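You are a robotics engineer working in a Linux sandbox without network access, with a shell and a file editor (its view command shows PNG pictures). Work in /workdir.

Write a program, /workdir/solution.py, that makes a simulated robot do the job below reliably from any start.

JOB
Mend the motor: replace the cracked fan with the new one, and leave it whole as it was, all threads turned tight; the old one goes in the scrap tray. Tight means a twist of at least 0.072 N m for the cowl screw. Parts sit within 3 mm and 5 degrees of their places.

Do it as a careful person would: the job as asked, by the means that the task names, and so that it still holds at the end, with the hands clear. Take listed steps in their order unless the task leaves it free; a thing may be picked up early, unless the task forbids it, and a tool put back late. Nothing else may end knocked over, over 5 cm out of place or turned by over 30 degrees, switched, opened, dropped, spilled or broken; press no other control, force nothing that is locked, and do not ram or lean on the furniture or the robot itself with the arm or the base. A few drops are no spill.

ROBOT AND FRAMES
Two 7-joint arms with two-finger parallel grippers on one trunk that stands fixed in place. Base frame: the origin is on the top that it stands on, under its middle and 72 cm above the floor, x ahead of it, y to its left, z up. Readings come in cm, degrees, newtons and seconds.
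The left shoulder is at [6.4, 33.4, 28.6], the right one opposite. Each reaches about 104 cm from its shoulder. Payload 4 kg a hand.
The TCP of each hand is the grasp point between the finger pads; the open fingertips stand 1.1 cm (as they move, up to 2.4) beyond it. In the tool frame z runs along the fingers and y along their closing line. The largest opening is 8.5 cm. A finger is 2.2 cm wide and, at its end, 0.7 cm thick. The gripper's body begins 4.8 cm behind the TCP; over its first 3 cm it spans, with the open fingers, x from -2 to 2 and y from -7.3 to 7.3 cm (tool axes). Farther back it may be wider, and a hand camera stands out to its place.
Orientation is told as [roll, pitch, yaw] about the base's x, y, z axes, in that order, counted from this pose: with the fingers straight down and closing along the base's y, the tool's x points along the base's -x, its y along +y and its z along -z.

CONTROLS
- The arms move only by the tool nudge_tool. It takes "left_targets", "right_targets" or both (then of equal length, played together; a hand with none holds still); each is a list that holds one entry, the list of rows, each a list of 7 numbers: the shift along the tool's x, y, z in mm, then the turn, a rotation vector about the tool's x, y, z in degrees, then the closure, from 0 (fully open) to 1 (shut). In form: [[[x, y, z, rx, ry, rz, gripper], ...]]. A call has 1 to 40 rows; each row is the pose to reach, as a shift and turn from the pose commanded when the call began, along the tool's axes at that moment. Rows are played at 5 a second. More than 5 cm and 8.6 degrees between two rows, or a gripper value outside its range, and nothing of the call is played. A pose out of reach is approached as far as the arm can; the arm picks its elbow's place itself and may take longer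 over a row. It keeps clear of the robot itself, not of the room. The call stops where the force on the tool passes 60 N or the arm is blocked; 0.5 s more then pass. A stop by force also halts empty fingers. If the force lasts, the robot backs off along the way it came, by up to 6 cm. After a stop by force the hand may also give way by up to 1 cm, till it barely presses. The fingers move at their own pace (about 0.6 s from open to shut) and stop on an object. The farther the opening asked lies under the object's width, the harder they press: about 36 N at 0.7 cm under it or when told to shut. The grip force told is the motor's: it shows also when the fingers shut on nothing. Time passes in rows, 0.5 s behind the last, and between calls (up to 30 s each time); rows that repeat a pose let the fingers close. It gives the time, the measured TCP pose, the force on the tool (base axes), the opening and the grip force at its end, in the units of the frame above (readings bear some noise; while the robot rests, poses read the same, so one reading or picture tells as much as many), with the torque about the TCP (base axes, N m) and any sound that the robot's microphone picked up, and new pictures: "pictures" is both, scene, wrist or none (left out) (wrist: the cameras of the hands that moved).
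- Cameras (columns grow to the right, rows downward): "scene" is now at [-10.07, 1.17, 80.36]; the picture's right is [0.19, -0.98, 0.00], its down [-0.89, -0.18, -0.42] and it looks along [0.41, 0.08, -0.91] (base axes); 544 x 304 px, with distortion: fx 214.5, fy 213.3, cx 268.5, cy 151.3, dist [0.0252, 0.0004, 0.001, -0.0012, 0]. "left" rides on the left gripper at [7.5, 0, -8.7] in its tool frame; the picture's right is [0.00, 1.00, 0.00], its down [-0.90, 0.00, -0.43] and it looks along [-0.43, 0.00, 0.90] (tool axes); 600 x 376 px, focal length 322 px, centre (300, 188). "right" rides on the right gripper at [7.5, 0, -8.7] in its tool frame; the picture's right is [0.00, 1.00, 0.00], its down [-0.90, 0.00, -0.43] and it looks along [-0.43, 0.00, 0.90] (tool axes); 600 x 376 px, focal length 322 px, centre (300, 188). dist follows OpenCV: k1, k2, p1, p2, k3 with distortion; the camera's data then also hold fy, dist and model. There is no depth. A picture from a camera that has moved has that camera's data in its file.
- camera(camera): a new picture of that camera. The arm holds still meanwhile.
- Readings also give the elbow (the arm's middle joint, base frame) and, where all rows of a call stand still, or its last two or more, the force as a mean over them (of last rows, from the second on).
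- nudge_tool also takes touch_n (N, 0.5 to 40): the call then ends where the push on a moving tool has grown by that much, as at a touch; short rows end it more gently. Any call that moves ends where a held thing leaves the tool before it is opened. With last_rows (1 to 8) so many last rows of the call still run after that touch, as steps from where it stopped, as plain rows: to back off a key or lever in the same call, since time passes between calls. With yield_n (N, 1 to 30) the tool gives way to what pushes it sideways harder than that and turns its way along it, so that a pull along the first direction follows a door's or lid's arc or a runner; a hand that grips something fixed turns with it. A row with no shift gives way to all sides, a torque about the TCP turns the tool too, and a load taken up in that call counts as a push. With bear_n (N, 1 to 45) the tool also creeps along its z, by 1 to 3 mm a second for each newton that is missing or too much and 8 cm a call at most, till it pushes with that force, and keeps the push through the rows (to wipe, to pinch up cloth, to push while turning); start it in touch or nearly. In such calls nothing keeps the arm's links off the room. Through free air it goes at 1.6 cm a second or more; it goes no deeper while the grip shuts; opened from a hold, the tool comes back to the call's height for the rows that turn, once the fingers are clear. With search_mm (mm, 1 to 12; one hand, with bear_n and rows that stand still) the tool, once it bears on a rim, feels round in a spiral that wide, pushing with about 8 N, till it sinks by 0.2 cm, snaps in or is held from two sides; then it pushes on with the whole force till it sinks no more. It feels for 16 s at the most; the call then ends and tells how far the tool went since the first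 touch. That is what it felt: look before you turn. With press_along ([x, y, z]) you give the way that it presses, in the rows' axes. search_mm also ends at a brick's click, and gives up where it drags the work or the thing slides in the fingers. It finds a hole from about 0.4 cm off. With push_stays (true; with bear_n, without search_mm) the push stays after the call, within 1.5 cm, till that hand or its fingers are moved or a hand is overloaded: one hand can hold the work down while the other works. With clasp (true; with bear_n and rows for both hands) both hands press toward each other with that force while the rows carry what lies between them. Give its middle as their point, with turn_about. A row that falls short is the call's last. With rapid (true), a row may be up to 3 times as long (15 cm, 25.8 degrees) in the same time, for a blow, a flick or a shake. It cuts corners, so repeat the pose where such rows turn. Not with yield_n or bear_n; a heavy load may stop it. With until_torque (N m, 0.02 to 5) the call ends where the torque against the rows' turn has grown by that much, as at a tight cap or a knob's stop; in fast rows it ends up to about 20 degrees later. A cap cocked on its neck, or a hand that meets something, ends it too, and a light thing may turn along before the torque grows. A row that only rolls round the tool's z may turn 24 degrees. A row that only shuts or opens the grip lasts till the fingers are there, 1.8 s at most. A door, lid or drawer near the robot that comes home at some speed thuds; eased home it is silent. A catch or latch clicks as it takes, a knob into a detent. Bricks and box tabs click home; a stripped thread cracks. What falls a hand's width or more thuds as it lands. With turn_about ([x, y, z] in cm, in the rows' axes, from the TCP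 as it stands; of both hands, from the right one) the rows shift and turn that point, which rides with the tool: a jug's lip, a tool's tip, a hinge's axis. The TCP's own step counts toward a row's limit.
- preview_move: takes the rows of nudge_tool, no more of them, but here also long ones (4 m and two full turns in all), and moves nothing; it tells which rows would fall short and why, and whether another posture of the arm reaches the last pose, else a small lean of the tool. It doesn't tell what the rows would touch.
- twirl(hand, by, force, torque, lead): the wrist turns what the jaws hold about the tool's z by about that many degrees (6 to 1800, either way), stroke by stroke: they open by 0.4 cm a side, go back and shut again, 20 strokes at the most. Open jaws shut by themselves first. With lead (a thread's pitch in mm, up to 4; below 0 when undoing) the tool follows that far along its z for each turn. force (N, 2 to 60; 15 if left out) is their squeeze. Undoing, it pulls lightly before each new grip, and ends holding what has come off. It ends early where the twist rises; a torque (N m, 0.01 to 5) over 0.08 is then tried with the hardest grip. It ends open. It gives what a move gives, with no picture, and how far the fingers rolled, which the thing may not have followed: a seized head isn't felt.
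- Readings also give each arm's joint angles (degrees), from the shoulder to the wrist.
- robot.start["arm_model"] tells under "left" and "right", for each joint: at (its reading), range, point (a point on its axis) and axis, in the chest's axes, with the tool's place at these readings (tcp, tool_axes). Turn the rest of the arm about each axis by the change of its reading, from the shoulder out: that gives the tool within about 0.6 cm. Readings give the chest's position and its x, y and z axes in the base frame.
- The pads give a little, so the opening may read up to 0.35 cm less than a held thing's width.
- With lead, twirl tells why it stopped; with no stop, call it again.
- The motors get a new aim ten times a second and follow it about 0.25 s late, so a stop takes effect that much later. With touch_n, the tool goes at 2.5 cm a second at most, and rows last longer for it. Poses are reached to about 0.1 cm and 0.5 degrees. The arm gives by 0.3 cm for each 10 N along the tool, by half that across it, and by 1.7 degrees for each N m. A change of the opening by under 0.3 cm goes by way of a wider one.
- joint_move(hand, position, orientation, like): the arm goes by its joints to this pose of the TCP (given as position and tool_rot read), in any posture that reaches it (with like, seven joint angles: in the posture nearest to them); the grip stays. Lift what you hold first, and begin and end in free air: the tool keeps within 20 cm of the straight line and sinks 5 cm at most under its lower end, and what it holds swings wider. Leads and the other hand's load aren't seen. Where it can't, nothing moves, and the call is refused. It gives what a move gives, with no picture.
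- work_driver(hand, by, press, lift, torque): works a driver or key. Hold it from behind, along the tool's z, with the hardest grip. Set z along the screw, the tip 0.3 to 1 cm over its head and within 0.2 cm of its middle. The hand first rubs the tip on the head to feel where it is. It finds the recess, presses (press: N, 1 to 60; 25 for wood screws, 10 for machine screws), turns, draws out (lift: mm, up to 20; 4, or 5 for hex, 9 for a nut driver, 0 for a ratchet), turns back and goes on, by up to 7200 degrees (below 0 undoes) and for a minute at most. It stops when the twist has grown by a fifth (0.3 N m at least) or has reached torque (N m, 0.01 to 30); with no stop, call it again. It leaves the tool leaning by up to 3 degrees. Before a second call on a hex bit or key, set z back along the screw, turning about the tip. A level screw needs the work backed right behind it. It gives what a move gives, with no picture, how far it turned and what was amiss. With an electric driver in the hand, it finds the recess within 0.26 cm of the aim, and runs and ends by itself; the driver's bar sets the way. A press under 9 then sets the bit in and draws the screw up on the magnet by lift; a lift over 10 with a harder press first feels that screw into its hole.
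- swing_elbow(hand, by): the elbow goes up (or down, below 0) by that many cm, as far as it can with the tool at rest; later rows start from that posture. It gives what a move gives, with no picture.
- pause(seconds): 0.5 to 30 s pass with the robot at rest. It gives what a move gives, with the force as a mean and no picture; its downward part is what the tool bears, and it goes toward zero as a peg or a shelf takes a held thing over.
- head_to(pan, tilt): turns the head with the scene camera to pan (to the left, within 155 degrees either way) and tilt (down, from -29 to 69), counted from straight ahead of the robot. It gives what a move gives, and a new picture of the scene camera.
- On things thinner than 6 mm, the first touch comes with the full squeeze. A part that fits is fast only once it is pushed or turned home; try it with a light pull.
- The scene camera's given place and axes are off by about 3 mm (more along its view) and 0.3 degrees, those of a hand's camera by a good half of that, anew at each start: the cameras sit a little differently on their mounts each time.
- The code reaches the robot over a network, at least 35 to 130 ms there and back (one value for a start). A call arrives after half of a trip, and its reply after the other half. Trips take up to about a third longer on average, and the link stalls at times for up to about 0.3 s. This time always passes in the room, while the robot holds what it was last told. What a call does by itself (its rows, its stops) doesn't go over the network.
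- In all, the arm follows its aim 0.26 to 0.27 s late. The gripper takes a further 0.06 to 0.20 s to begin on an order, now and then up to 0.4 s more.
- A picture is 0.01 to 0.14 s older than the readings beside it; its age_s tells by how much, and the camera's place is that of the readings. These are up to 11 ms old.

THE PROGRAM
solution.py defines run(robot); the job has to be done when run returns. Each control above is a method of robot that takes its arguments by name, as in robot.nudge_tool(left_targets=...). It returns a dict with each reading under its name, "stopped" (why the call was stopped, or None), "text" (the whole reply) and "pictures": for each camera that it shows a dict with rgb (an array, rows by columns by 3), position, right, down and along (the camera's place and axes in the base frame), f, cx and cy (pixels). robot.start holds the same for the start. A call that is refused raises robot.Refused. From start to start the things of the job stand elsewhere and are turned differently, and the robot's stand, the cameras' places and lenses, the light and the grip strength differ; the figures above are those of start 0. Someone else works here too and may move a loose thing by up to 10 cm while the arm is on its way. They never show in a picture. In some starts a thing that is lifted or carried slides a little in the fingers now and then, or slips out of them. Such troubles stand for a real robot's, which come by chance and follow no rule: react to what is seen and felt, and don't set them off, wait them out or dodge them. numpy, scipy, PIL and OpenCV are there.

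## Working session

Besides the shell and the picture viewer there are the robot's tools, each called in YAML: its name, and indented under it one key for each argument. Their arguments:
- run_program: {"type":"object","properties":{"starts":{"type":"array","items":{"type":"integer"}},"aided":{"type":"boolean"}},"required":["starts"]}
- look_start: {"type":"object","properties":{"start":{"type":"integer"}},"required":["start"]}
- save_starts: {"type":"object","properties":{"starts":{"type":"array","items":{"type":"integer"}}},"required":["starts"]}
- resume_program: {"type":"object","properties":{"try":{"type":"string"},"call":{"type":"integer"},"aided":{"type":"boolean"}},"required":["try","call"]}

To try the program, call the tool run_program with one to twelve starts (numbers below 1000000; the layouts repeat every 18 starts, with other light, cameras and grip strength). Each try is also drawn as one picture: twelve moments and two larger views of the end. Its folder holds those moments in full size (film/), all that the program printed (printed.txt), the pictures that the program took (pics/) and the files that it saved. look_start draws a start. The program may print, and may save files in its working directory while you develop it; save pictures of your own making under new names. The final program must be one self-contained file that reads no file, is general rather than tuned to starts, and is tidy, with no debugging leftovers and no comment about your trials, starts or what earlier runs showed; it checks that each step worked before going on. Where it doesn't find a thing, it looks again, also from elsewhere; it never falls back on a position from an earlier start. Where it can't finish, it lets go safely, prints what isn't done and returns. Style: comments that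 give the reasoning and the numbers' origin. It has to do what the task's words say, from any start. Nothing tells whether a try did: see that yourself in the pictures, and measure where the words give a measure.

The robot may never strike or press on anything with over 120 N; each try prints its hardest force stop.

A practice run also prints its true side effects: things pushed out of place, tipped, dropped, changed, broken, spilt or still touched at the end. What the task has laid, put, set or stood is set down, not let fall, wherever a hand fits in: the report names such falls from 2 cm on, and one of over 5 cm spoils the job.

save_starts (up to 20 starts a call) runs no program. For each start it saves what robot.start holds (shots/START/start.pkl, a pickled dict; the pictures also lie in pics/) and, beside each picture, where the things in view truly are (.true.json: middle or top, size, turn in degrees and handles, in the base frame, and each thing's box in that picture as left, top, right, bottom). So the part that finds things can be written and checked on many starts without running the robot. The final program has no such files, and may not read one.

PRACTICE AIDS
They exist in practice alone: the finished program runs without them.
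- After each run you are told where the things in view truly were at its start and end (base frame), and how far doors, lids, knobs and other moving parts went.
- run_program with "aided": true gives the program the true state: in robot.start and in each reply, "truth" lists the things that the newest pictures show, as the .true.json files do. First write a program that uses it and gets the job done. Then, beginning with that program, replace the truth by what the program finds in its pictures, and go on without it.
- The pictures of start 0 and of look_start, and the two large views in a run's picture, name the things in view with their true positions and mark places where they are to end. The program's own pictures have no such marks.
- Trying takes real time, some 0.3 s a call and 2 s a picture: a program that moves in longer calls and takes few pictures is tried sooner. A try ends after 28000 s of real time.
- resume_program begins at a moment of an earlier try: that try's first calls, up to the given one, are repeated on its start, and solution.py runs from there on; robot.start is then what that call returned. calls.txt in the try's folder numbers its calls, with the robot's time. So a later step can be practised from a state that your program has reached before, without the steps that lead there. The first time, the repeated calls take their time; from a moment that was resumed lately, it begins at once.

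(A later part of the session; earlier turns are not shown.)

```bash
cd /workdir; cat src/c_vision.py
```

```text
# ------------------------------------------------------------------------------ fitting shapes

def stroke(start, end, count):
    """Points on a straight line, short of its ends, and the way along it."""
    start, end = np.array(start, float), np.array(end, float)
    shares = (np.arange(count)[:, None] + 1) / (count + 1)
    return start + shares * (end - start), np.tile((end - start) / np.linalg.norm(end - start), (count, 1))


def join(lines):
    return tuple(map(np.concatenate, zip(*lines)))


def ring(radius, z, count):
    angles = (np.arange(count) + 0.5) * 360 / count
    return (np.array([radius * direction(a) + z * UP for a in angles]),
            np.array([direction(a + 90) for a in angles]))


def spokes(inner, outer, z, number, count):
    return join(stroke(inner * direction(a) + z * UP, outer * direction(a) + z * UP, count)
                for a in np.arange(number) * 360 / number)


def oblong(x, y, z, count):
    corners = np.array([[x, -y, z], [x, y, z], [-x, y, z], [-x, -y, z]])
    return join(stroke(corners[i - 1], corners[i], count) for i in range(4))


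def edge(line, colour, frame=Pose()):
    """The border of a face that lies to the left of the line and has more of that colour than
    what lies beyond. The face looks along the z axis of frame."""
    points, along = line
    count = len(points)
    return (frame(points), along @ frame.R.T, np.tile(frame.R[:, 2], (count, 1)),
            np.tile(np.array(colour, float), (count, 1)), np.zeros(count))


def bar(line, width, colour=(0, 0, 0)):
    """A thin bar. Without a colour, it only has to differ alike from both its sides."""
    return edge(line, colour)[:4] + (np.full(len(line[0]), width),)


class Shape:
    """The edges and bars that a thing shows, as points in its own frame. Unless it is signed, an
    edge counts whichever side has more of its colour."""

    CLEAR = 0.08    # contrast that counts as seen: several times the grain of the worst camera

    def __init__(self, *marks, signed=True):
        self.points, self.along, self.facing, self.colour, self.width = join(marks)
        self.signed = signed

    def drawn(self, picture, pose):
        """Where the marks would be: pixels, the way across them, how far to both sides their
        contrast is taken, and whether the camera can see them."""
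        points = pose(self.points)
        pixels = picture.project(points)
        along = picture.project(pose(self.points + 0.02 * self.along)) - pixels
        along /= np.linalg.norm(along, axis=1, keepdims=True) + 1e-9
        rays = picture.camera.p - points
        distance = np.linalg.norm(rays, axis=1)
        facing = np.sum(rays * (self.facing @ pose.R.T), 1) > 0.08 * distance
        sides = 1.0 + 0.5 * self.width * picture.focal[0] / distance
        return pixels, along[:, ::-1] * [1, -1], sides, facing & picture.sees(pixels, 4)

    def contrast(self, picture, pixels, across, sides):
        middle = picture.colours(pixels)
        left, right = (picture.colours(pixels + way * across * sides[:, None]) for way in (1, -1))
        ridge = np.sqrt(np.maximum(np.sum((middle - left) * (middle - right), -1), 0))
        ridge *= np.sum((2 * middle - left - right) * self.colour, -1) >= 0
        step = np.sum((left - right) * self.colour, -1)
        return np.where(self.width > 0, ridge, step if self.signed else np.abs(step))

    def slide(self, picture, poses, reach):
        """Slides the drawing of each pose over the picture, by up to reach pixels. Returns the
        pose and the shift that fit best. A mark that should show but doesn't counts against."""
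        steps = np.arange(-reach, reach + 0.1)
        shifts = np.stack(np.meshgrid(steps, steps), -1).reshape(-1, 1, 2)
        best = (-np.inf,)
        for pose in poses:
            pixels, across, sides, shown = self.drawn(picture, pose)
            contrast = np.maximum(self.contrast(picture, pixels + shifts, across, sides), 0)
            scores = (np.tanh(contrast / (2 * self.CLEAR)) - 0.3) @ shown
            if scores.max() > best[0]:
                best = (scores.max(), pose, shifts[scores.argmax(), 0])
        return best[1:]

    def match(self, picture, pose, reach, shift):
        """Looks across each mark for its place, to a fraction of a pixel. Returns these places,
        the way across, and a weight from 1 (just where expected) to 0 (not found)."""
        pixels, across, sides, shown = self.drawn(picture, pose)
        steps = np.arange(-reach, reach + 0.1, 0.25)[:, None]
        contrast = self.contrast(picture, pixels + shift + steps[..., None] * across, across, sides)
        peak = (contrast * (1 - 0.5 * (steps / reach) ** 2)).argmax(0)
        height = contrast[peak, np.arange(len(peak))]
        crest = np.maximum(contrast - 0.7 * height, 0) * (np.abs(steps - steps[peak, 0]) < 1.3)
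        offset = np.sum(crest * steps, 0) / (crest.sum(0) + 1e-9)
        found = shown & (height > self.CLEAR) & (height > 1.05 * np.maximum(contrast[0], contrast[-1]))
        return pixels + shift + across * offset[:, None], across, found / (1 + (3 * offset / reach) ** 2)

    def fit(self, pictures, placed, spread, shifts=None):
        """Least squares for the unknowns of placed, which gives the thing's pose for each picture.
        spread is how far each may be from 0, and shifts tell where to look for the marks at first.
        Returns the unknowns, and the share of marks that agree."""
        unknown = np.zeros(len(spread))
        for reach in (4.0, 3.0, 2.0, 2.0, 2.0):
            matches = [self.match(picture, pose, reach, shift) for picture, pose, shift
                       in zip(pictures, placed(unknown * spread), shifts or [0] * len(pictures))]
            shifts = None

            def misses(guess):
                return np.concatenate([0.5 * guess] + [
                    np.sum((picture.project(pose(self.points)) - places) * across, 1) * np.sqrt(weights)
                    for picture, pose, (places, across, weights)
                    in zip(pictures, placed(guess * spread), matches)])
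            unknown = least_squares(misses, unknown, method='lm').x
        shown = sum(self.drawn(picture, pose)[3].sum() for picture, pose in zip(pictures, placed(unknown * spread)))
        return unknown * spread, sum(np.sum(weights > 0.4) for _, _, weights in matches) / max(shown, 20)

    def place(self, picture, poses, reach, spread, pivot=Pose()):
        """The best of poses, refined. It may shift along and turn about the axes of pivot, a frame
        that rides with it, as far as spread says."""
        pose, shift = self.slide(picture, poses, reach)

        def placed(change):
            return [(pose @ pivot).changed(change) @ pivot.inverse()]
        change, share = self.fit([picture], placed, np.array(spread, float), [shift])
        return placed(change)[0], share


def spots(pictures, looks, near, within, lift=0.0):
    """Likely places of a thing that stands lift above the bench, the best first, with a score up
    to 1. Each entry of looks is a colour that has to show (or with 'not' must not), at some height,
    between two radii around the thing's axis. The shares multiply, so no colour alone makes a find.
    The pictures' scores are averaged, which peaks at the right lift."""
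    step = 0.5
    offsets = np.arange(-within - 15, within + 15, step)
    cells = np.stack(np.meshgrid(near[0] + offsets, near[1] + offsets, [lift]), -1)[:, :, 0]

    def share(picture, unseen, colour, z, inner, outer):
        pixels = picture.project(cells + z * UP)
        shows = picture.shows(colour.split()[-1], pixels) ^ colour.startswith('not')
        shows = np.where(picture.sees(pixels), shows, unseen).astype(np.float32)
        radii = step * np.hypot(*np.indices((2 * int(outer / step) + 1,) * 2) - int(outer / step))
        kernel = ((radii >= inner) & (radii <= outer)).astype(np.float32)
        return cv2.filter2D(shows, -1, kernel / kernel.sum())
    # The first colour has to be in view. The others get some benefit of the doubt.
    doubts = [0.0] + [0.5 if inner else 0.15 for _, _, inner, _ in looks[1:]]
    scores = np.mean([np.prod([share(picture, doubt, *look) for doubt, look in zip(doubts, looks)], 0)
                      for picture in pictures], 0) * (apart(cells, near) < within)
    found = []
    while len(found) < 3 and scores.max() > 0.08:
        found.append((scores.max(), cells[np.unravel_index(scores.argmax(), scores.shape)]))
        scores[apart(cells, found[-1][1]) < 8] = 0
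    return found


# ----------------------------------------------------------------------------------- the things
# Sizes are measured from hand camera pictures of the parts, to about 0.02 cm for the marks.

SCREW_OUT, SCREW_TOP = 5.8, 13.2    # tight screw heads: from the axis along the ears, and height
LUG_END = 6.9                       # the lugs under the ears end this far from the axis
HEAD_HANGING, HEAD_STANDING = 0.75, 1.3     # over the cowl's foot: a loose screw in the air, on its thread
COWL_DEPTH = 3.15                   # from the cowl's foot up to the underside of its grille
STAND_TOP, TRAY_FLOOR = 7.0, 0.4
RED, GREY = np.array([1.0, 0, 0]), np.full(3, 1 / 3)
FREE = (1, 1, 1, 10, 10, 10)        # how far a fit may shift and turn a thing that can lie anyhow
FALLEN_LEAST = 0.45                 # seen aslant, a part hides up to half of its own marks


def grille(z, colour=(0, 0, 0)):
    return bar(join([ring(2.87, z, 36), ring(3.66, z, 44), spokes(2.2, 4.2, z, 6, 6)]), 0.2, colour)


def wall(z, way):
    """The cowl's outline: its foot on the side that faces the camera, its top on the other."""
    points, along, _, colour, width = edge(ring(4.59, z, 50), (0, -1, 0))
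    return points, along, way * points * [1, 1, 0] / 4.59, colour, width


def around(line, colour, number, frame=Pose()):
    return [edge(line, colour, standing((0, 0, 0), a) @ frame) for a in np.arange(number) * 360 / number]


def prong(root, end, half_width, z, count):
    corners = [[root, -half_width, z], [end, -half_width, z], [end, half_width, z], [root, half_width, z]]
    return join(stroke(a, b, count) for a, b in zip(corners, corners[1:]))


def fan_marks(against_bench):
    """Disc, hub, bore and ten blades. The bore is shorter along x, as the shaft is along the ears."""
    return (edge(ring(3.6, 0.22, 50), against_bench), edge(ring(1.19, 2.2, 16), GREY),
            edge(oblong(0.32, 0.435, 2.2, 5), -GREY), bar(spokes(2.1, 3.5, 1.0, 10, 4), 0.12, GREY))


class Kind:
    """A kind of thing. Its frame has its origin in the middle of its foot, with z up. All kinds
    look the same after half a turn."""

    STEEP = 28.0    # the hand leans with a part up to this; beyond, it would need too much room

    def __init__(self, name, looks, shape, least, radius, height, foot=0.0, round_=True,
                 give=(1, 1, 0, 0, 0, 10), seat=None, width=None, opening=None, grip_height=0.0):
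        self.name, self.looks, self.shape = name, looks, shape
        self.least = least      # share of its marks that must agree; wrong fits stay below it
        self.radius, self.height, self.round = radius, height, round_
        self.foot, self.seat = foot, seat   # the height of its origin off the motor, and on it
        self.give = give        # how far a fit off the motor may shift (cm) and turn it (degrees)
        self.width, self.opening, self.grip_height = width, opening, grip_height
        self.upright = self

    def best_fit(self, picture, poses, leeway, give):
        """The pose that fits best within leeway cm of one of poses, however it is turned, and the
        share of the marks that agree."""
        distance = np.linalg.norm(poses[0]([0, 0, self.height]) - picture.camera.p)
        # A round thing's middle shows at any turn. The turn comes next, and is chosen once more
        # when all else fits, as only a few marks tell one blade or spoke from the next.
        for step, reach in ((180 if self.round else 6, np.ceil(leeway * picture.focal[0] / distance)),
                            (4, 2), (12 if self.round else 90, 0)):
            turned = [pose.changed([0, 0, 0, 0, 0, a]) for pose in poses for a in range(0, 180, step)]
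            pose, share = self.shape.place(picture, turned, reach, give, Pose(UP * self.grip_height))
            poses = [pose]
        return pose, share

    def fitted(self, picture, poses, leeway, give):
        pose, share = self.best_fit(picture, poses, leeway, give)
        return pose if share >= self.least else None

    def find(self, picture, near, within):
        """Its pose if it stands upright within so many cm of near, or None."""
        for _, place in spots([picture], self.looks, near, within):
            # The colours tell its middle to about a seventh of its size.
            pose = self.fitted(picture, [standing(place + self.foot * UP, 0)], 0.6 + 0.2 * self.radius, self.give)
            if pose:
                return pose
        return None

    def fallen(self, pictures, near, perches=(), steepest=75):
        """Its pose if it lies within 14 cm of near, on or against whatever is there, or None.
        One picture has no depth, and among so many leans it shows chance fits. So the colours in
        several tell the height, and what fits in one is refined and judged in all. Perches are
        places where it may have got caught, and where colours tell little."""
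        middle = UP * self.looks[0][1]
        leans = [tilt * direction(a) for tilt in range(0, steepest + 1, 15)
                 for a in np.linspace(0, 360, 1 + tilt // 4, False)]
        found = [spot for lift in np.arange(0.3, 17, 1.3) for spot in spots(pictures, self.looks[:2], near, 14, lift)]
        places = [(place, 0.9) for _, place in sorted(found, key=lambda spot: -spot[0])[:5]]
        best, most = None, FALLEN_LEAST
        for place, leeway in places + [(place, 1.8) for place in perches if apart(place, near) < 10]:
            poses = [Pose(place + middle, rotation(lean)) @ Pose(-middle) for lean in leans]
            for picture in pictures:
                pose, _ = self.best_fit(picture, poses, leeway, FREE)
                change, share = self.shape.fit(pictures, lambda by: [pose.changed(by)] * len(pictures), np.array(FREE))
                pose = pose.changed(change)
                # A fit that is seen edge-on has too few marks to be trusted.
                if share > most and np.mean([self.shape.drawn(view, pose)[3] for view in pictures]) > 0.5:
                    best, most = pose, share
            if most > self.least + 0.1:
                break
        return best

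    def on_motor(self, picture, motor):
        """Its pose if it is on the motor, be it home or lying askew on top, or None."""
        seat, give = motor.shifted(UP * self.seat), (0.5, 0.5, 0.5, 4, 4, 10)
        askew = [seat.changed([0, 0, z, x, y, 0]) for z in (0.7, 1.5, 2.3) for x in (-10, 0, 10) for y in (-10, 0, 10)]
        return self.fitted(picture, [seat], 0.5, give) or self.fitted(picture, askew, 1.5, give)

    def held(self, picture, hand, grip):
        """Its frame in the hand's frame, or None. The pads fix it along y, but between them it can
        slide and swing, so a poor fit is tried again from all such places."""
        pads = Pose([0, 0, 1.5])
        slid = [[x, 0, z, 0, swing, 0] for x in np.arange(-0.6, 0.7, 0.3) for z in np.arange(-0.3, 1.6, 0.3)
                for swing in np.arange(-18, 19, 3)]
        best, most = None, 0.8 * self.least     # its outline may not show against what is behind it
        for changes, reach in (([np.zeros(6)], 8), (slid, 3)):
            poses = [(hand @ pads).changed(change) @ pads.inverse() @ grip for change in changes]
            pose, share = self.shape.place(picture, poses, reach, (0.3, 0.2, 0.3, 1, 3, 3), grip.inverse() @ pads)
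            if share >= most:
                best, most = hand.inverse() @ pose, share
            if most >= self.least + 0.15:
                break
        return best


class Upturned(Kind):
    """A fan that has landed on its hub. It shows a plain disc with the bore, and is held by its
    rim, with the fingertips just clear of the motor's plate."""

    STEEP = 10.0    # tipped onto its blades it leans by 25 degrees; an upright hand holds that too

    def __init__(self, fan):
        looks = [(colour, 2.2, inner, outer) for colour, _, inner, outer in fan.looks[:2]]
        shape = Shape(edge(ring(3.6, 2.2, 50), fan.shape.colour[0]), edge(oblong(0.32, 0.435, 2.2, 5), -GREY),
                      signed=False)
        super().__init__(fan.name, looks, shape, least=0.6, radius=fan.radius, height=fan.height, seat=fan.seat,
                         width=7.2, opening=8.5, grip_height=2.8)
        self.upright = fan

    def fallen(self, pictures, near, perches=(), steepest=45):
        """An upright fan has rim and bore too. But round its disc the brightness changes by a
        tenth or more from one blade's side to the next, and round a plain one by a hundredth."""
        pose = super().fallen(pictures, near, perches, steepest)
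        if not pose:
            return None
        shades = [np.log(picture.colours(picture.project(pose([ring(2.7, 2.2, 45)[0]]))).mean(-1) + 0.04)
                  for picture in pictures]
        return pose if np.median(np.abs(np.diff(shades))) < 0.04 else None


# The motor is known by its plate and by its cowl's grille high above that. x runs along the ears.
MOTOR = Kind('motor', [('orange', 1.2, 0, 8), ('green', 0, 10, 14), ('dark', 15.8, 0, 4.2)],
             Shape(edge(oblong(8.475, 7.475, 1.2, 30), RED), grille(15.8, (0, 0, 1))),
             least=0.55, radius=7.0, height=17.0, round_=False, give=(1, 1, 0.2, 0, 0, 10))
# Cowl and fans are held by the knob or hub, with the fingertips 0.2 cm short of grille or blades.
COWL = Kind('cowl', [('dark', 2.5, 0, 4.5), ('not green', 4.6, 0, 1.2), ('not dark', 2.5, 6.5, 8),
                     ('green', 0, 7.5, 9)],
            Shape(grille(3.35), wall(0.2, 1), wall(3.16, -1),
                  *around(prong(4.9, 6.72, 0.96, 0.3, 4), (0, -1, 0), 2)),
            least=0.45, radius=6.8, height=4.6, seat=12.4, width=2.8, opening=4.6, grip_height=6.0)
FAN = dict(radius=3.7, height=2.2, seat=12.9, width=2.4, opening=4.2, grip_height=3.7)
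NEW_FAN = Kind('new fan', [('white', 0.6, 0, 3.4), ('not white', 0, 4.2, 5.5), ('green', 0, 4.2, 5.5)],
               Shape(*fan_marks(RED)), least=0.6, **FAN)
# The cracked fan is redder than the bench, but less red than the tray.
OLD_FAN = Kind('cracked fan', [('orange', 0.6, 0, 3.4), ('not orange', 0, 4.2, 5.5)],
               Shape(*fan_marks((1, -1, 0)), signed=False), least=0.5, **FAN)
UPTURNED = {fan: Upturned(fan) for fan in (NEW_FAN, OLD_FAN)}
# The driver's origin is its bit's tip. Black pads face along x, a white cross is on top, and the
# way bar runs along y. In its stand it may lean by 2 degrees.
PAD = Pose((2.124, 0, 15.71), rotation([0, 90, 0]))
DRIVER = Kind('driver', [('blue', 12.5, 0, 2), ('blue', 17, 0, 2), ('blue', 22, 0, 2), ('not blue', 17, 3.5, 6),
                         ('green', 0, 10, 14)],
              Shape(*around(oblong(3.225, 1.29, 0, 14), (0, 0, -1), 2, PAD),
                    *around(prong(0.11, 0.5, 0.11, 21.9, 2), RED, 4)),
              least=0.7, radius=3.2, height=21.9, foot=0.8, round_=False, give=(1, 1, 0.1, 1.5, 1.5, 10),
              width=4.2, opening=6.6, grip_height=18.6)
TRAY = Kind('scrap tray', [('red', 3, 0, 8), ('not red', 3, 9.5, 12)],
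            Shape(edge(oblong(8, 7, TRAY_HEIGHT, 16), (1, -1, 0))),
            least=0.55, radius=7.0, height=TRAY_HEIGHT, round_=False, give=(1, 1, 0.3, 0, 0, 10))
FAN_IN_TRAY = [('orange', 1.0, 0, 3.4), ('red', TRAY_FLOOR, 4.2, 5.0)]
STAND_HOLE = Shape(edge(ring(0.47, STAND_TOP, 24), -GREY))
SCREW_HEAD = Shape(edge(ring(0.4, 0, 24), GREY))


def screws_offset(picture, cowl):
    """By how much the hanging screws are off the middle of the ears' holes, on average."""
    middles = [cowl @ Pose([side * SCREW_OUT, 0, HEAD_HANGING]) for side in (1, -1)]
    fits = [SCREW_HEAD.place(picture, [middle], 4, (0.3, 0.3, 0, 0, 0, 0)) for middle in middles]
    return np.mean([(head.p - middle.p) * (share > 0.4) for middle, (head, share) in zip(middles, fits)], 0)


def screws_stand(picture, cowl, hanging_free):
    """Whether both loose screws are upright in the cowl's ears. Their heads (0.45 cm in radius)
    are then brighter than the ear all round, within the 0.2 cm that the holes give them: 1.7 times
    or more when they hang, 1.6 times on the thread. A screw that leans shows under 1.35."""
    steps = np.arange(-0.2, 0.21, 0.05)
    top = HEAD_HANGING if hanging_free else HEAD_STANDING
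    shifts = np.stack(np.meshgrid(steps, steps, [top]), -1).reshape(-1, 1, 3)

    def brightness(side, radius):
        points = cowl(shifts + [side * SCREW_OUT, 0, 0] + ring(radius, 0, 24)[0])
        return picture.colours(picture.project(points)).mean(-1) + 0.02
    ratios = [np.quantile(brightness(side, 0.3) / brightness(side, 0.52), 0.2, axis=1).max() for side in (1, -1)]
    return min(ratios) > (1.5 if hanging_free else 1.25)


def way_bar(picture, driver):
    """Whether the driver is set to drive in, and on which side (1 or -1 along its y) the bar
    sticks out; None if that doesn't show. It drives in with the green end pushed in, and then the
    red end sticks out. Glare may pale the end, so it is told by how it differs from all beside it."""
    def tints(places):
        pixels = picture.project(driver([[[0, side * y, z] for y, z in places] for side in (1, -1)]))
        colours = np.log(picture.colours(pixels) + 0.04)
        return colours - colours.mean(-1, keepdims=True)
    ends = tints([(2.9, z) for z in np.linspace(9.2, 10.8, 9)])
    beside = tints([(2.9, 8.0), (3.8, 9.0), (3.8, 10.0), (3.8, 11.0), (3.2, 12.0)])
    odd = np.linalg.norm(ends[:, :, None] - beside[:, None], axis=-1).min(2).mean(1)
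    if odd.max() < 0.05 + 2 * odd.min():
        return None
    red, green, _ = ends[odd.argmax()].mean(0)
    return red > green, 1 - 2 * odd.argmax()
```

```bash
cd /workdir; cat src/d_arm.py; cat src/f_run.py
```

```text
# ---------------------------------------------------------------------------------------- arms

# From arm_model: the links' lengths up to the TCP. An elbow that bends by 2 to 145 degrees keeps
# the wrist 24.3 to 73.5 cm from the shoulder.
UPPER_ARM, FOREARM, HAND_LENGTH = 42.1, 31.4, 31.0
NEAREST, FARTHEST = 24.3, 73.5
TOP_HEIGHT = 49.0       # higher up, the wrist can't keep the fingers pointing down
FINGER_DEPTH = 2.4      # the fingertips stand up to this far beyond the TCP
CAMERA_OUT = 10.5       # how far the hand camera sticks out sideways ...
CAMERA_UP = 6.0         # ... from this far above the TCP on
WIDEST = 8.5
LEVEL_TOOL = np.diag([-1.0, 1.0, -1.0])     # the tool's axes at roll, pitch and yaw 0


class Arm:
    """One arm. It works with the elbow up and the fingers down, so that its posture follows from
    the TCP's place and the hand's heading alone."""

    def __init__(self, job, name):
        self.job, self.robot, self.name = job, job.robot, name
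        start = job.robot.start
        model = start['arm_model'][name]
        chest = Pose(start['chest position'], np.array(start['chest axes']).T)
        joints = chest(model['point'])
        self.shoulder = np.array([joints[0, 0], joints[0, 1], joints[1, 2]])
        self.swing_sign = np.sign(model['axis'][0][2])  # +1: joint 1 counts as bearings do
        self.closure = 0.0
        self.load = None        # the kind of part in the fingers ...
        self.grip = None        # ... and its frame in the tool's frame
        self.mount = np.zeros(6)
        self.calibrated = False

    def read(self, what):
        return np.array(self.job.readings[f'{self.name}_{what}'])

    @property
    def pose(self):
        turn = Rotation.from_euler('xyz', self.read('tool_rot'), degrees=True).as_matrix()
        return Pose(self.read('position'), turn @ LEVEL_TOOL)

    def bearing(self, p):
        return angle_of(np.asarray(p) - self.shoulder)

    def twist(self, pose):
        """The last joint's angle in this pose; it is 0 with the camera away from the shoulder."""
        return wrap(pose.heading - self.bearing(pose.p))

    def slack(self, pose):
        """By how many cm the pose is within reach."""
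        span = np.linalg.norm(pose([0, 0, -HAND_LENGTH]) - self.shoulder)
        return min(span - NEAREST, FARTHEST - span)

    def leaning(self, p, heading):
        """The most upright pose at p that is within reach: a lean moves the wrist in or out."""
        axis = direction(self.bearing(p) + 90)
        for tilt in sorted(np.arange(-24.0, 25.0), key=abs):
            pose = hanging(p, heading, axis * tilt)
            if self.slack(pose) >= 1.0:
                return pose
        return hanging(p, heading)

    def nudge(self, rows, **options):
        rows = [[float(x) for x in row] + [self.closure] for row in rows]
        reply = self.job.call('nudge_tool', **{f'{self.name}_targets': [rows]}, **options)
        if self.load and self.read('width') < self.load.width - 1.0:
            slip = Slipped(self, self.load, self.pose(self.grip.p))
            self.load = self.grip = None
            raise slip
        return reply

    def rows_to(self, poses):
        steps = [self.pose.inverse() @ pose for pose in poses]
        return [np.r_[step.p * 10, rotation_vector(step.R)] for step in steps]

    def follow(self, path, stride=4.0, **options):
        """Goes through the poses of path in even rows, with short ones at both ends so that
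        nothing jerks. It gives up where the arm falls short. Returns why it was stopped, if it was."""
        path = [self.pose] + list(path)
        steps = [a.inverse() @ b for a, b in zip(path, path[1:])]
        turns = [rotation_vector(step.R) for step in steps]
        # Rows may differ by 5 cm and 8.6 degrees; 7 degrees leave room for the pose's error.
        marks = np.cumsum([0] + [max(np.linalg.norm(step.p) / stride, np.linalg.norm(turn) / 7, 1e-6)
                                 for step, turn in zip(steps, turns)])
        count = int(np.ceil(marks[-1]))
        paces = np.ones(count) if count < 3 else np.r_[0.35, np.ones(count), 0.35]
        poses = []
        for mark in np.cumsum(paces) / paces.sum() * marks[-1]:
            i = min(np.searchsorted(marks, mark) - 1, len(steps) - 1)
            share = (mark - marks[i]) / (marks[i + 1] - marks[i])
            poses.append(path[i].changed(np.r_[steps[i].p, turns[i]] * share))
        # 24 rows turn by less than half a turn, so a rotation vector can't be taken the other way.
        for part in np.array_split(np.arange(len(poses)), np.ceil(len(poses) / 24)):
            stopped = self.nudge(self.rows_to([poses[i] for i in part]), **options)['stopped']
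            if stopped or not self.is_at(poses[part[-1]], 3.0):
                break
        return stopped

    def is_at(self, pose, within=1.5):
        miss = self.pose.inverse() @ pose
        return np.linalg.norm(miss.p) < within and np.linalg.norm(rotation_vector(miss.R)) < 5

    def move(self, *path, stride=4.0, wary=False):
        """A move through free air, which has to arrive. If wary, its last leg ends at a touch.
        A low elbow may be in the trunk's way."""
        if wary:
            stopped = self.follow(path[:-1], stride) or self.follow(path[-1:], 1.0, touch_n=8.0)
        else:
            stopped = self.follow(path, stride)
        if not stopped and not self.is_at(path[-1]) and apart(self.pose.p, path[-1].p) < 3:
            self.raise_elbow()
            stopped = self.follow(path[-1:], stride)
        if stopped:
            raise Trouble(f'the {self.name} arm was stopped ({stopped})')
        if not self.is_at(path[-1]):
            raise Short(f"the {self.name} arm doesn't get there")

    def rise(self, by, stride=4.0):
        self.move(self.pose.shifted(UP * by), stride=stride)

    def settle(self, goal, point=(0, 0, 0), within=0.06):
        """Brings a point that rides with the tool to where goal has it. Poses are reached to
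        0.1 cm and 0.5 degrees only, but are read far better, so the miss is sent again. Small
        errors of angle are made up for by a shift, as the joints don't follow tiny turns."""
        for _ in range(6):
            now = self.pose
            miss = goal(point) - now(point)
            if np.linalg.norm(rotation_vector(now.R.T @ goal.R)) > 0.8 or np.linalg.norm(miss) > 1:
                self.follow([goal])
            elif np.linalg.norm(miss * [1, 1, 0.4]) > within:
                self.follow([now.shifted(miss)])
            else:
                break

    def feel(self, shift, newtons, stride=0.2):
        """Goes along shift in short rows till something is touched. Returns whether it was."""
        return bool(self.follow([self.pose.shifted(shift)], stride, touch_n=newtons))

    def bear(self, newtons, rows, roll=0.0, **options):
        """Presses along the tool's z for so many rows, rolling by roll degrees in each."""
        return self.nudge([[0, 0, 0, 0, 0, roll * (i + 1)] for i in range(rows)],
                          bear_n=newtons, **options)

    def open_to(self, width):
        self.load = self.grip = None
        self.closure = 1 - width / WIDEST
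        self.nudge([np.zeros(6)] * 2)

    def shut(self):
        self.closure = 1.0
        self.nudge([np.zeros(6)] * 2)
        return self.read('width')

    def raise_elbow(self):
        """With the hand near the shoulder, the elbow creeps sideways and down toward the trunk."""
        span = self.pose([0, 0, -HAND_LENGTH]) - self.shoulder
        length = np.linalg.norm(span)
        bend = np.arccos(min((UPPER_ARM ** 2 + length ** 2 - FOREARM ** 2) / (2 * UPPER_ARM * length), 1))
        highest = self.shoulder[2] + UPPER_ARM * np.sin(np.arcsin(span[2] / length) + bend)
        if highest - self.read('elbow')[2] > 5.0:
            self.job.call('swing_elbow', hand=self.name, by=25)

    def straighten(self):
        """Brings the arm into the plane through its shoulder and hand, with the last joint in the
        middle of its range. Left to itself the arm twists its upper arm and may end at a joint's
        limit. This is done high up, as a move by the joints may sag by 5 cm."""
        now = self.pose
        height = min(max(now.p[2], 40.0 + (self.grip.p[2] if self.load else 0)), TOP_HEIGHT)
        self.follow([now.shifted(UP * (height - now.p[2]))])
        bearing = self.bearing(now.p)
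        # Close to the shoulder the joints may find no way; further out they do.
        for out in (0, 6, 12):
            goal = self.leaning(np.r_[now.p[:2], height] + out * direction(bearing), bearing)
            turn = Rotation.from_matrix(goal.R @ LEVEL_TOOL).as_euler('xyz', degrees=True)
            try:
                self.job.call('joint_move', hand=self.name, position=goal.p.tolist(), orientation=turn.tolist(),
                              like=[float(self.swing_sign * bearing), 5, 0, 85, 0, 90, 0])
                return
            except self.robot.Refused:
                continue

    def route(self, start, end):
        """Points from start to end: the straight line, bent round the trunk and the shoulders."""
        line = np.linspace(start, end, int(apart(start, end) / 1.5) + 5)
        for centre, radius in self.job.pillars():
            radius = min(radius, apart(start, centre), apart(end, centre))
            if apart(line, centre).min() < radius - 0.2:
                inside = np.flatnonzero(apart(line, centre) < radius - 0.1)
                first, last = angle_of(line[[inside[0] - 1, inside[-1] + 1]] - centre)
                # The first joint can't pass straight behind, so round the own shoulder no wrap.
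                swing = last - first if centre is self.shoulder else wrap(last - first)
                arc = [centre + radius * direction(first + swing * share)
                       for share in np.linspace(0, 1, int(abs(swing) / 6) + 2)]
                line = np.vstack([line[:inside[0]], arc, line[inside[-1] + 1:]])
        return line

    def clearance(self, points):
        """The least height of the TCP over each point that leaves 2 cm under the hand (7.3 cm to
        each side), its camera and its load, and keeps the wrist far enough from the shoulder."""
        tops = self.job.bench.tops
        least = np.maximum(tops(points, 8.0) + FINGER_DEPTH, tops(points, CAMERA_OUT + 1.5) - CAMERA_UP)
        if self.load:
            least = np.maximum(least, tops(points, self.load.radius + 1.5) + self.grip.p[2] + 0.6)
        wrist = self.shoulder[2] + np.sqrt(np.maximum(NEAREST ** 2 - apart(points, self.shoulder) ** 2, 0))
        return np.minimum(np.maximum(least, wrist - HAND_LENGTH) + 2.0, TOP_HEIGHT)

    def is_wound_up(self, third):
        """Whether the first joint has crept toward its end (175 degrees), or the third past third."""
        joints = np.abs(self.read('joint angles'))
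        return joints[0] > max(145, abs(self.bearing(self.pose.p)) + 20) or joints[2] > third

    def travel(self, goal):
        """Goes to goal, and ends with room in all joints for the work there. A load is swung
        about for that only where it has to be."""
        self.job.make_way(self, self.route(self.pose.p, goal.p))
        last_joint = max(abs(self.read('joint angles')[6]), abs(self.twist(self.pose)))
        if self.is_wound_up(110 if self.load else 60) or last_joint > 150:
            self.straighten()
        try:
            self.cross(goal)
        except Short:
            if not self.is_wound_up(145):
                raise
        if self.is_wound_up(145):
            self.straighten()
            self.cross(goal)

    def cross(self, goal):
        """Up, across at a height that clears all on the way, and down to goal. Between things that
        stand higher, the hand feels its way down."""
        now = self.pose
        line = self.route(now.p, goal.p)
        least = maximum_filter1d(self.clearance(line), 3)
        heights = np.linspace(max(now.p[2], least.max()), max(goal.p[2], least.max()), len(line))
        if self.load:
            # A load goes up late and comes down early, so that it wouldn't have far to fall.
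            before, ahead = np.maximum.accumulate(least), np.maximum.accumulate(least[::-1])[::-1]
            heights = np.maximum(np.minimum(before, ahead), min(now.p[2], goal.p[2]))
        path = [now.shifted(UP * max(heights[0] - now.p[2], 0))]
        for share, p, z in zip(np.linspace(0, 1, len(line)), line, heights):
            heading = self.bearing(p) + np.interp(share, [0, 1], [self.twist(now), self.twist(goal)])
            pose = hanging([p[0], p[1], z], heading, now.lean + share * (goal.lean - now.lean))
            path.append(pose if self.slack(pose) >= 1.0 else self.leaning(pose.p, heading))
        self.move(*path, goal, stride=3.0 if self.load else 4.5, wary=goal.p[2] < least[-1] - 2.0)
        self.raise_elbow()



def run(robot):
    job = Job(robot)
    steps = [('find the motor, the driver, the new fan and the tray', job.survey),
             ('undo the cowl screws', job.loosen_screws),
             ('take the cowl off', job.remove_cowl),
             ('put the cracked fan in the scrap tray', job.scrap_old_fan),
             ('fit the new fan', job.fit_new_fan),
             ('put the cowl back', job.refit_cowl),
             ('tighten the cowl screws and put the driver back', job.tighten_screws)]
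    for number, (_, step) in enumerate(steps):
        try:
            job.persist(step)
        except (Trouble, robot.Refused) as trouble:
            print(f'Stopped: {trouble}. Not done:', '; '.join(name for name, _ in steps[number:]))
            with suppress(Slipped, robot.Refused):
                job.let_go()
            return
    print('The motor is mended, and the cracked fan is in the scrap tray.')
```

```bash
cd /workdir; sed -n 1,400p src/e_job.py
```

```text
# ---------------------------------------------------------------------- finding and handling

TWISTS = (0, 110, -110)     # turns of the hand that put its camera on three sides of a place


def is_home(pose, seat, turn=4.0):
    """Whether a part sits where it belongs. The job allows 0.3 cm and 5 degrees."""
    miss = seat.inverse() @ pose
    return np.linalg.norm(miss.p) < 0.3 and miss.tilt < 4 and abs(wrap(miss.heading, 180)) < turn


class Workplace:
    """The robot at its bench: what it knows of the things there, and how it handles them."""

    def __init__(self, robot):
        self.robot, self.readings = robot, robot.start
        self.arms = [Arm(self, 'left'), Arm(self, 'right')]
        self.trunk = np.array(robot.start['chest position'])
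        self.bench = Bench()
        self.pictures = []
        self.where = {}         # kind: its pose as last seen or left
        self.dropped = set()    # the kinds that lie as they fell ...
        self.lost = None        # ... and the one that hasn't been seen since
        self.making_way = False

    def call(self, control, **arguments):
        reply = getattr(self.robot, control)(**arguments)
        if 'left_position' in reply:
            self.readings = reply
        return reply

    @property
    def motor(self):
        return self.where[MOTOR]

    @property
    def peg(self):
        """Where the cowl's foot is when it hangs over the top of the standing driver."""
        return self.where[DRIVER]([0, 0, DRIVER.height - COWL_DEPTH])

    def to_wall(self, place):
        """The way to the wall at the bench's back. The motor, which is the first place that a hand
        goes to, is near the front."""
        return self.bench.back(self.motor.p if MOTOR in self.where else place)

    def note(self, kind, pose):
        self.where[kind] = pose
        self.bench.things[kind.name] = (pose.p, kind.radius, pose.p[2] + kind.height)

    def other(self, arm):
        return self.arms[arm is self.arms[0]]

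    # Choosing hands and headings.

    def pillars(self):
        """Trunk and shoulders, with the distance that a passing hand and its camera keep."""
        return [(self.trunk, 16.0)] + [(arm.shoulder, 16.0) for arm in self.arms]

    def discomfort(self, arm, poses):
        """How awkward poses of about one height are: for the last joint, for the reach, and for
        the room that the camera and the gripper's sides have."""
        heights, z = self.bench.heights(), poses[0].p[2]
        lens_room, side_room = self.bench.room(heights > z + CAMERA_UP - 1), self.bench.room(heights > z + 3)
        costs = []
        for pose in poses:
            cost = (arm.twist(pose) / 100) ** 4 + max(0, 2.0 - arm.slack(pose)) + pose.tilt / 8
            lens, sides = pose([CAMERA_OUT - 2, 0, 0]), pose([[0, 5, 0], [0, -5, 0]])
            for centre, _ in self.pillars():
                cost += max(0, 13.0 - apart(lens, centre)) + max(0, 14.0 - apart(pose.p, centre))
            cost += max(0, 7.0 - lens_room[self.bench.index(lens)])
            costs.append(cost + max(0, 4.0 - side_room[self.bench.index(sides)].min()))
        return np.array(costs)

    def best(self, arm, poses):
        return poses[self.discomfort(arm, poses).argmin()]

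    def easiest(self, arm, p):
        return self.best(arm, [arm.leaning(p, heading) for heading in range(0, 360, 15)])

    def within_reach(self, arm, p):
        """Close to its shoulder a hand swings the elbow out the other way, where the wall may be."""
        back = self.to_wall(p)
        nearest = 20 if min((arm.shoulder - self.trunk) @ back, (arm.shoulder - p) @ back) > 0 else 12
        return (arm.slack(arm.leaning(p, 0)) >= 1.0 and apart(p, arm.shoulder) > nearest
                and apart(p, self.trunk) > 10 and apart(p, self.other(arm).shoulder) > 18)

    def hand_for(self, *places, fine=True):
        """The arm that is most at ease at all these places of the TCP. Fine work goes to the one
        whose camera is calibrated, unless that is much worse off."""
        def cost(arm):
            total = -(3.0 if fine else 0.6) * arm.calibrated
            for p in places:
                total += self.discomfort(arm, [self.easiest(arm, p)])[0] + 3.0 * (not self.within_reach(arm, p))
                # Reaching past the trunk brings the forearm close to it.
                total += max(0, 12.0 - apart(np.linspace(arm.shoulder, p, 30), self.trunk).min())
            return total
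        return min(self.arms, key=cost)

    def make_way(self, worker, line):
        """Moves the other arm aside if it is near the worker's way, best to where it is out of the
        way of all the work. The wall is at the bench's back, so the hand isn't parked that way, nor
        does it pass close by its shoulder, which would swing the elbow out."""
        idle = self.other(worker)

        def distance(p, places):
            lanes = np.linspace(worker.shoulder, places, 10).reshape(-1, 3)
            return apart(np.linspace(idle.shoulder, p, 7)[3:, None], lanes).min()
        now = idle.pose.p
        # Two hands with their cameras need 21 cm between them; 26 leaves a margin.
        if self.making_way or distance(now, line) > 26:
            return
        work = np.vstack([line] + [place for place, _, _ in self.bench.things.values()])
        back = self.to_wall(line[-1])
        places = [np.r_[(idle.shoulder + 27 * direction(a))[:2], 42.0] for a in range(-150, 151, 10)]
        places = [p for p in places if (p - idle.shoulder) @ back < 3 and apart(p, self.trunk) > 22
                  and abs(idle.bearing(p) - idle.bearing(now)) < 125
                  and all(apart(np.linspace(now, p, 20), thing).min() > min(gap, apart(now, thing) - 1)
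                          for thing, gap in ((self.trunk, 19), (worker.pose.p, 24)))]
        place = max(places, default=now, key=lambda p: min(distance(p, line), 30) + 0.5 * min(distance(p, work), 34)
                    - 0.03 * apart(p, now))
        if distance(place, line) > distance(now, line) + 2:
            self.making_way = True
            try:
                idle.travel(hanging(place, idle.bearing(place)))
            finally:
                self.making_way = False

    # Looking.

    def look(self, arm):
        picture = Picture(self.call('camera', camera=arm.name)['pictures'][arm.name], arm)
        self.pictures.append(picture)
        if not arm.load:
            self.bench.add(picture)
        return picture

    def look_round(self):
        """Three pictures of the head's camera, which together cover the bench."""
        pictures = [Picture(self.call('head_to', pan=pan, tilt=65)['pictures']['scene']) for pan in (60, -60, 0)]
        for picture in pictures:
            self.bench.add(picture)
        return pictures

    def look_down(self, arm, place, height, twist=None):
        """A picture from above place, with the hand turned as is easiest or by about twist. What
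        the hand holds hides the picture's lower part, so a laden hand stands back by 4 cm."""
        p = np.r_[place[:2], max(height, arm.clearance([place])[0])]
        turns = np.arange(0, 360, 15) if twist is None else twist + np.arange(-30, 31, 15)
        pose = self.best(arm, [arm.leaning(p, arm.bearing(p) + turn) for turn in turns])
        if arm.load:
            pose = arm.leaning(pose([-4, 0, 0]), pose.heading)
        try:
            arm.travel(pose)
        except (Short, self.robot.Refused):
            pass    # the view from where the hand got to may do as well
        return self.look(arm)

    def outlooks(self, arms, last):
        """Pictures to search in, from ever more places: the newest ones, a hand's from high over
        where the thing was last, turned three ways, the head's, and a hand's from round about."""
        def from_above(place, twist=None):
            able = [arm for arm in arms if self.within_reach(arm, place + 40 * UP)]
            able.sort(key=lambda arm: apart(place, arm.shoulder))
            return [self.look_down(arm, place, 40.0, twist) for arm in able[:1]]
        yield self.pictures[-3:]
        for twist in TWISTS:
            yield from_above(last, twist)
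        yield self.look_round()
        places = self.bench.cells[::20, ::20][self.bench.room(~self.bench.bare)[::20, ::20] > 3]
        for place in sorted(places, key=lambda p: apart(p, last))[:5]:
            yield from_above(place)

    def locate(self, kind, arm=None):
        """Looks closely at the likeliest places till the thing is found. A part that has fallen
        may lie anyhow, so that is looked at from three sides. The driver is of use only upright."""
        arms, tried = [arm] if arm else self.arms, []
        anyhow = kind in self.dropped and kind is not DRIVER
        height = max(kind.height + 20, 28 if kind is TRAY or anyhow else 0)
        last = (self.where.get(kind) or self.where.get(MOTOR) or self.arms[0].pose).p * [1, 1, 0]
        looks = kind.looks[:2] if anyhow else kind.looks
        within = 35 if kind.seat and kind in self.where else 90

        def guesses():
            if kind in self.where:
                yield last
            for pictures in self.outlooks(arms, last):
                found = [spot for picture in pictures for spot in spots([picture], looks, last, within)]
                found = [p for _, p in sorted(found, key=lambda spot: -spot[0])
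                         if any(self.within_reach(hand, p + height * UP) for hand in arms)]
                yield from [p for p in found if all(apart(p, q) > 5 for q in tried)][:1]
        for place in guesses():
            tried.append(place)
            hand = arm or self.hand_for(place + UP * (height if anyhow else kind.height), fine=False)
            if anyhow:
                pictures = [self.look_down(hand, place, height, twist) for twist in TWISTS]
                upturned = kind in UPTURNED and UPTURNED[kind].fallen(pictures, place)
                if upturned:
                    return self.turn_over(kind, upturned)
                perches = [self.motor([0, 0, kind.seat + z]) for z in (0.3, 2.0)] + [self.peg]
                pose = kind.fallen(pictures, place, perches)
            else:
                pose = self.sight(kind, self.look_down(hand, place, height), place, 14)
            if pose:
                return self.note(kind, pose)
        if anyhow or not kind.seat:
            raise Trouble(f'the {kind.name} is nowhere to be seen in a way that it can be taken')
        self.dropped.add(kind)      # it may have been knocked over
        return self.locate(kind, arm)

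    def sight(self, kind, picture, near, within):
        """The thing's pose if the picture shows it near there: on the motor, on the driver or
        on the bench."""
        if kind is COWL and apart(near, self.peg) < 3:
            pose = kind.fitted(picture, [standing(self.peg, 0)], 1.0, (0.5, 0.5, 0.3, 3, 3, 10))
            if pose:
                return pose
        if kind.seat and apart(near, self.motor.p) < 5:
            pose, seat = kind.on_motor(picture, self.motor), self.motor.shifted(UP * kind.seat)
            if pose:
                # The seat is known better than one picture can tell it.
                return standing(seat.p, pose.heading) if is_home(pose, seat, 10) else pose
        return kind.find(picture, near, within)

    def calibrate(self, arm):
        """Fits the motor's place and the error of the camera's mount together. An error of the
        mount turns with the hand while the motor stays, and two heights tell a shift from a
        tilt, so six views give both to about 0.03 cm."""
        motor = self.motor
        pictures = []
        for height, twist in ((45, 0), (45, 120), (31, 120), (31, 0), (31, -120), (45, -120)):
            arm.travel(arm.leaning(motor.p + UP * height, arm.bearing(motor.p) + twist))
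            pictures.append(self.look(arm))
        # Till the mount is known the views differ by up to 1.5 cm, so each is fitted alone first.
        seen = [MOTOR.best_fit(picture, [motor], 1.5, MOTOR.give)[0] for picture in pictures]
        motor = standing(np.median([pose.p for pose in seen], 0) * [1, 1, 0], motor.heading)
        shifts = [picture.project(pose(MOTOR.shape.points)) - picture.project(motor(MOTOR.shape.points))
                  for picture, pose in zip(pictures, seen)]

        def placed(change):
            return [picture.given @ picture.given.changed(change[:6]).inverse() @ motor.changed(change[6:])
                    for picture in pictures]
        # The mount is off by about 0.17 cm and 0.17 degrees.
        change, share = MOTOR.shape.fit(pictures, placed, np.array([0.17] * 6 + [1, 1, 0, 0, 0, 3]), shifts)
        if share < MOTOR.least:
            raise Trouble("the motor can't be measured")
        arm.mount, arm.calibrated = change[:6], True
        self.note(MOTOR, motor.changed(change[6:]))

    # Taking and setting down.

    def grasps(self, arm, kind):
        """The hand's poses for holding the thing. The fingers close along the driver's bar and
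        along the cowl's ears, so that the camera sees a pad, or both screws."""
        thing = self.where[kind]
        p = thing([0, 0, kind.grip_height])
        if thing.tilt > kind.STEEP:
            # An upright hand takes the hub or knob with a corner of its pads (2.2 cm wide).
            out = angle_of(thing.R[:, 2])
            p = thing([0, 0, kind.grip_height - FINGER_DEPTH]) + UP * FINGER_DEPTH + 1.1 * direction(out)
            return [arm.leaning(p, out + turn) for turn in (0, 180)]
        headings = thing.heading + np.array({COWL: (90, 270), DRIVER: (0, 180)}.get(kind, range(0, 360, 18)))
        poses = [hanging(p, heading, thing.lean) for heading in headings]
        return poses if arm.slack(poses[0]) >= 1.0 else [arm.leaning(p, heading) for heading in headings]

    def approach(self, arm, kind):
        """Goes to 5 cm over the thing until a picture from there shows it just as expected, as
        it may have been moved meanwhile. Returns the pose for holding it."""
        above = UP * (max(kind.height - kind.grip_height, 0) + 5.0)
        for _ in range(6):
            planned = self.best(arm, self.grasps(arm, kind))
            arm.closure = 1 - kind.opening / WIDEST
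            arm.travel(planned.shifted(above))
            expected, picture = self.where[kind], self.look(arm)
            if kind in self.dropped:
                # It was measured just now, and from here it may show only its edge.
                seen = kind.fitted(picture, [expected], 0.8, FREE) or expected
            else:
                seen = self.sight(kind, picture, expected.p, 8)
            if not seen:
                self.locate(kind, arm)
                continue
            self.note(kind, seen)
            grasp = min(self.grasps(arm, kind), key=lambda pose: abs(wrap(pose.heading - planned.heading)))
            if apart(grasp.p, planned.p) < 1.0 and abs(wrap(grasp.heading - planned.heading)) < 10:
                arm.settle(grasp.shifted(above), within=0.1)
                return grasp
        raise Trouble(f"the {kind.name} doesn't stay where it is seen")

    def grip(self, arm, kind):
        for _ in range(4):
            grasp = self.approach(arm, kind)
            touched = arm.feel(grasp.p - arm.pose.p, 8.0, 0.5)
            # A touch at the very end only means that the thing lies a little higher than measured.
            if np.linalg.norm(grasp.p - arm.pose.p) < 0.8:
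                arm.settle(arm.pose.shifted(UP * 0.3) if touched else grasp)
                if abs(arm.shut() - kind.width) < 0.4:
                    arm.load, arm.grip = kind, arm.pose.inverse() @ self.where[kind]
                    return self.dropped.discard(kind)
            arm.open_to(kind.opening + 1.0)
            arm.rise(6.0, 2.0)
            self.locate(kind, arm)
        raise Trouble(f"the {kind.name} can't be gripped")

    def take(self, arm, kind):
        """Grips the thing and lifts it clear of what it stood on or in. Returns a picture of it."""
        for _ in range(3):
            self.grip(arm, kind)
            thing, grasp = self.where[kind], arm.pose
            # Nothing here weighs over 3 N, so 12 N mean that it is still fastened.
            if arm.feel(thing.R[:, 2] * 2.0, 12.0, 0.4):
                arm.move(grasp, stride=0.3)
                self.release(arm, thing)
                raise Stuck(f"the {kind.name} doesn't come off")
            self.bench.forget(kind.name)
            arm.move(arm.pose.shifted(thing.R[:, 2] * 8.0 if kind is DRIVER else UP * 3.0), stride=2.0)
            picture = self.check_grip(arm)
            if thing.tilt <= kind.STEEP:
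                return picture
            self.put_aside(arm)     # there it lies flat and can be taken properly
        raise Trouble(f"the {kind.name} doesn't lie flat")

    def check_grip(self, arm):
        """Measures where the load is in the fingers now, as it may have slid."""
        picture = self.look(arm)
        arm.grip = arm.load.held(picture, arm.pose, arm.grip) or arm.grip
        return picture

    def release(self, arm, pose):
        kind = arm.load
        arm.open_to(kind.opening)
        self.note(kind, pose)
        arm.rise(9.0 if kind is DRIVER else 6.0)

    def holding(self, arm, place, headings):
        """The easiest way to have the load upright at place: the load's pose."""
        hand = self.best(arm, [standing(place, heading) @ arm.grip.inverse() for heading in headings])
        return hand @ arm.grip

    def bring(self, arm, pose, above):
        """Carries the load to so many cm over pose, and makes sure of its place in the hand."""
        arm.travel(pose.shifted(UP * above) @ arm.grip.inverse())
        return self.check_grip(arm)

    def aim(self, arm, pose, above, within=0.06):
        arm.settle(pose.shifted(UP * above) @ arm.grip.inverse(), arm.grip.p, within)

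    def over(self, arm, place, above):
        """Brings the load to so many cm over place. Returns the pose in which it will touch down
        there, and a picture. It is upright, unless the hand would have to lean too far for that,
        or has to lean at the end of its reach; then it lands on its rim."""
        hand = self.holding(arm, place, range(0, 360, 15)) @ arm.grip.inverse()
        if hand.tilt > Kind.STEEP or arm.slack(hand) < 1.0:
            hand = self.easiest(arm, place + UP * arm.load.grip_height)
        pose = hand @ arm.grip
        pose = Pose(place + UP * arm.load.radius * np.sin(np.radians(pose.tilt)), pose.R)
        return pose, self.bring(arm, pose, above)

    def set_down(self, arm, pose, above):
        """Lowers the load, which has been brought so many cm over pose, till it stands there. If
        it meets something before, it is kept. Returns whether it was set down."""
        self.aim(arm, pose, above)
        if not arm.feel(-UP * (above - 1.0), 4.0, 0.5):
            arm.feel(-UP * 2.0, 4.0)
        reached = arm.pose @ arm.grip
        # A part that has swung in the fingers touches up to 2 cm sooner.
        if reached.p[2] > pose.p[2] + 2.0:
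            arm.rise(above, 2.0)
            return False
        self.release(arm, standing(reached.p * [1, 1, 0], reached.heading))
        return True

    def put_aside(self, arm):
        for _ in range(3):
            spot = self.free_spot(arm)
            if self.set_down(arm, self.over(arm, spot, 2.5)[0], 2.5):
                return
            self.bench.bare[apart(self.bench.cells, spot) < 5] = False
        raise Trouble('there is no free place on the bench')

    def insert(self, arm, seat, above):
        """Lowers the load, which has been brought so many cm over its seat, till it is home. Where
        it is held up, the hand feels round for the way in, or else measures and aims anew."""
        kind = arm.load

        def short():
            return arm.pose(arm.grip.p)[2] - seat.p[2]
        for _ in range(4):
            self.aim(arm, seat, above)
            arm.feel(-UP * (above + 0.5), 4.0)
            if short() > 0.25:
                # Feeling round would sweep the cowl's loose screws over. The driver runs from a
                # push of 7 N on, its own 3 N included.
                if kind is not COWL:
                    arm.bear(3.0 if kind is DRIVER else 6.0, 5, search_mm=3)
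                arm.feel(-UP * (short() + 0.5), 4.0)
            if short() <= 0.35:
                return self.release(arm, seat)
            arm.rise(above - short(), 0.5)
```

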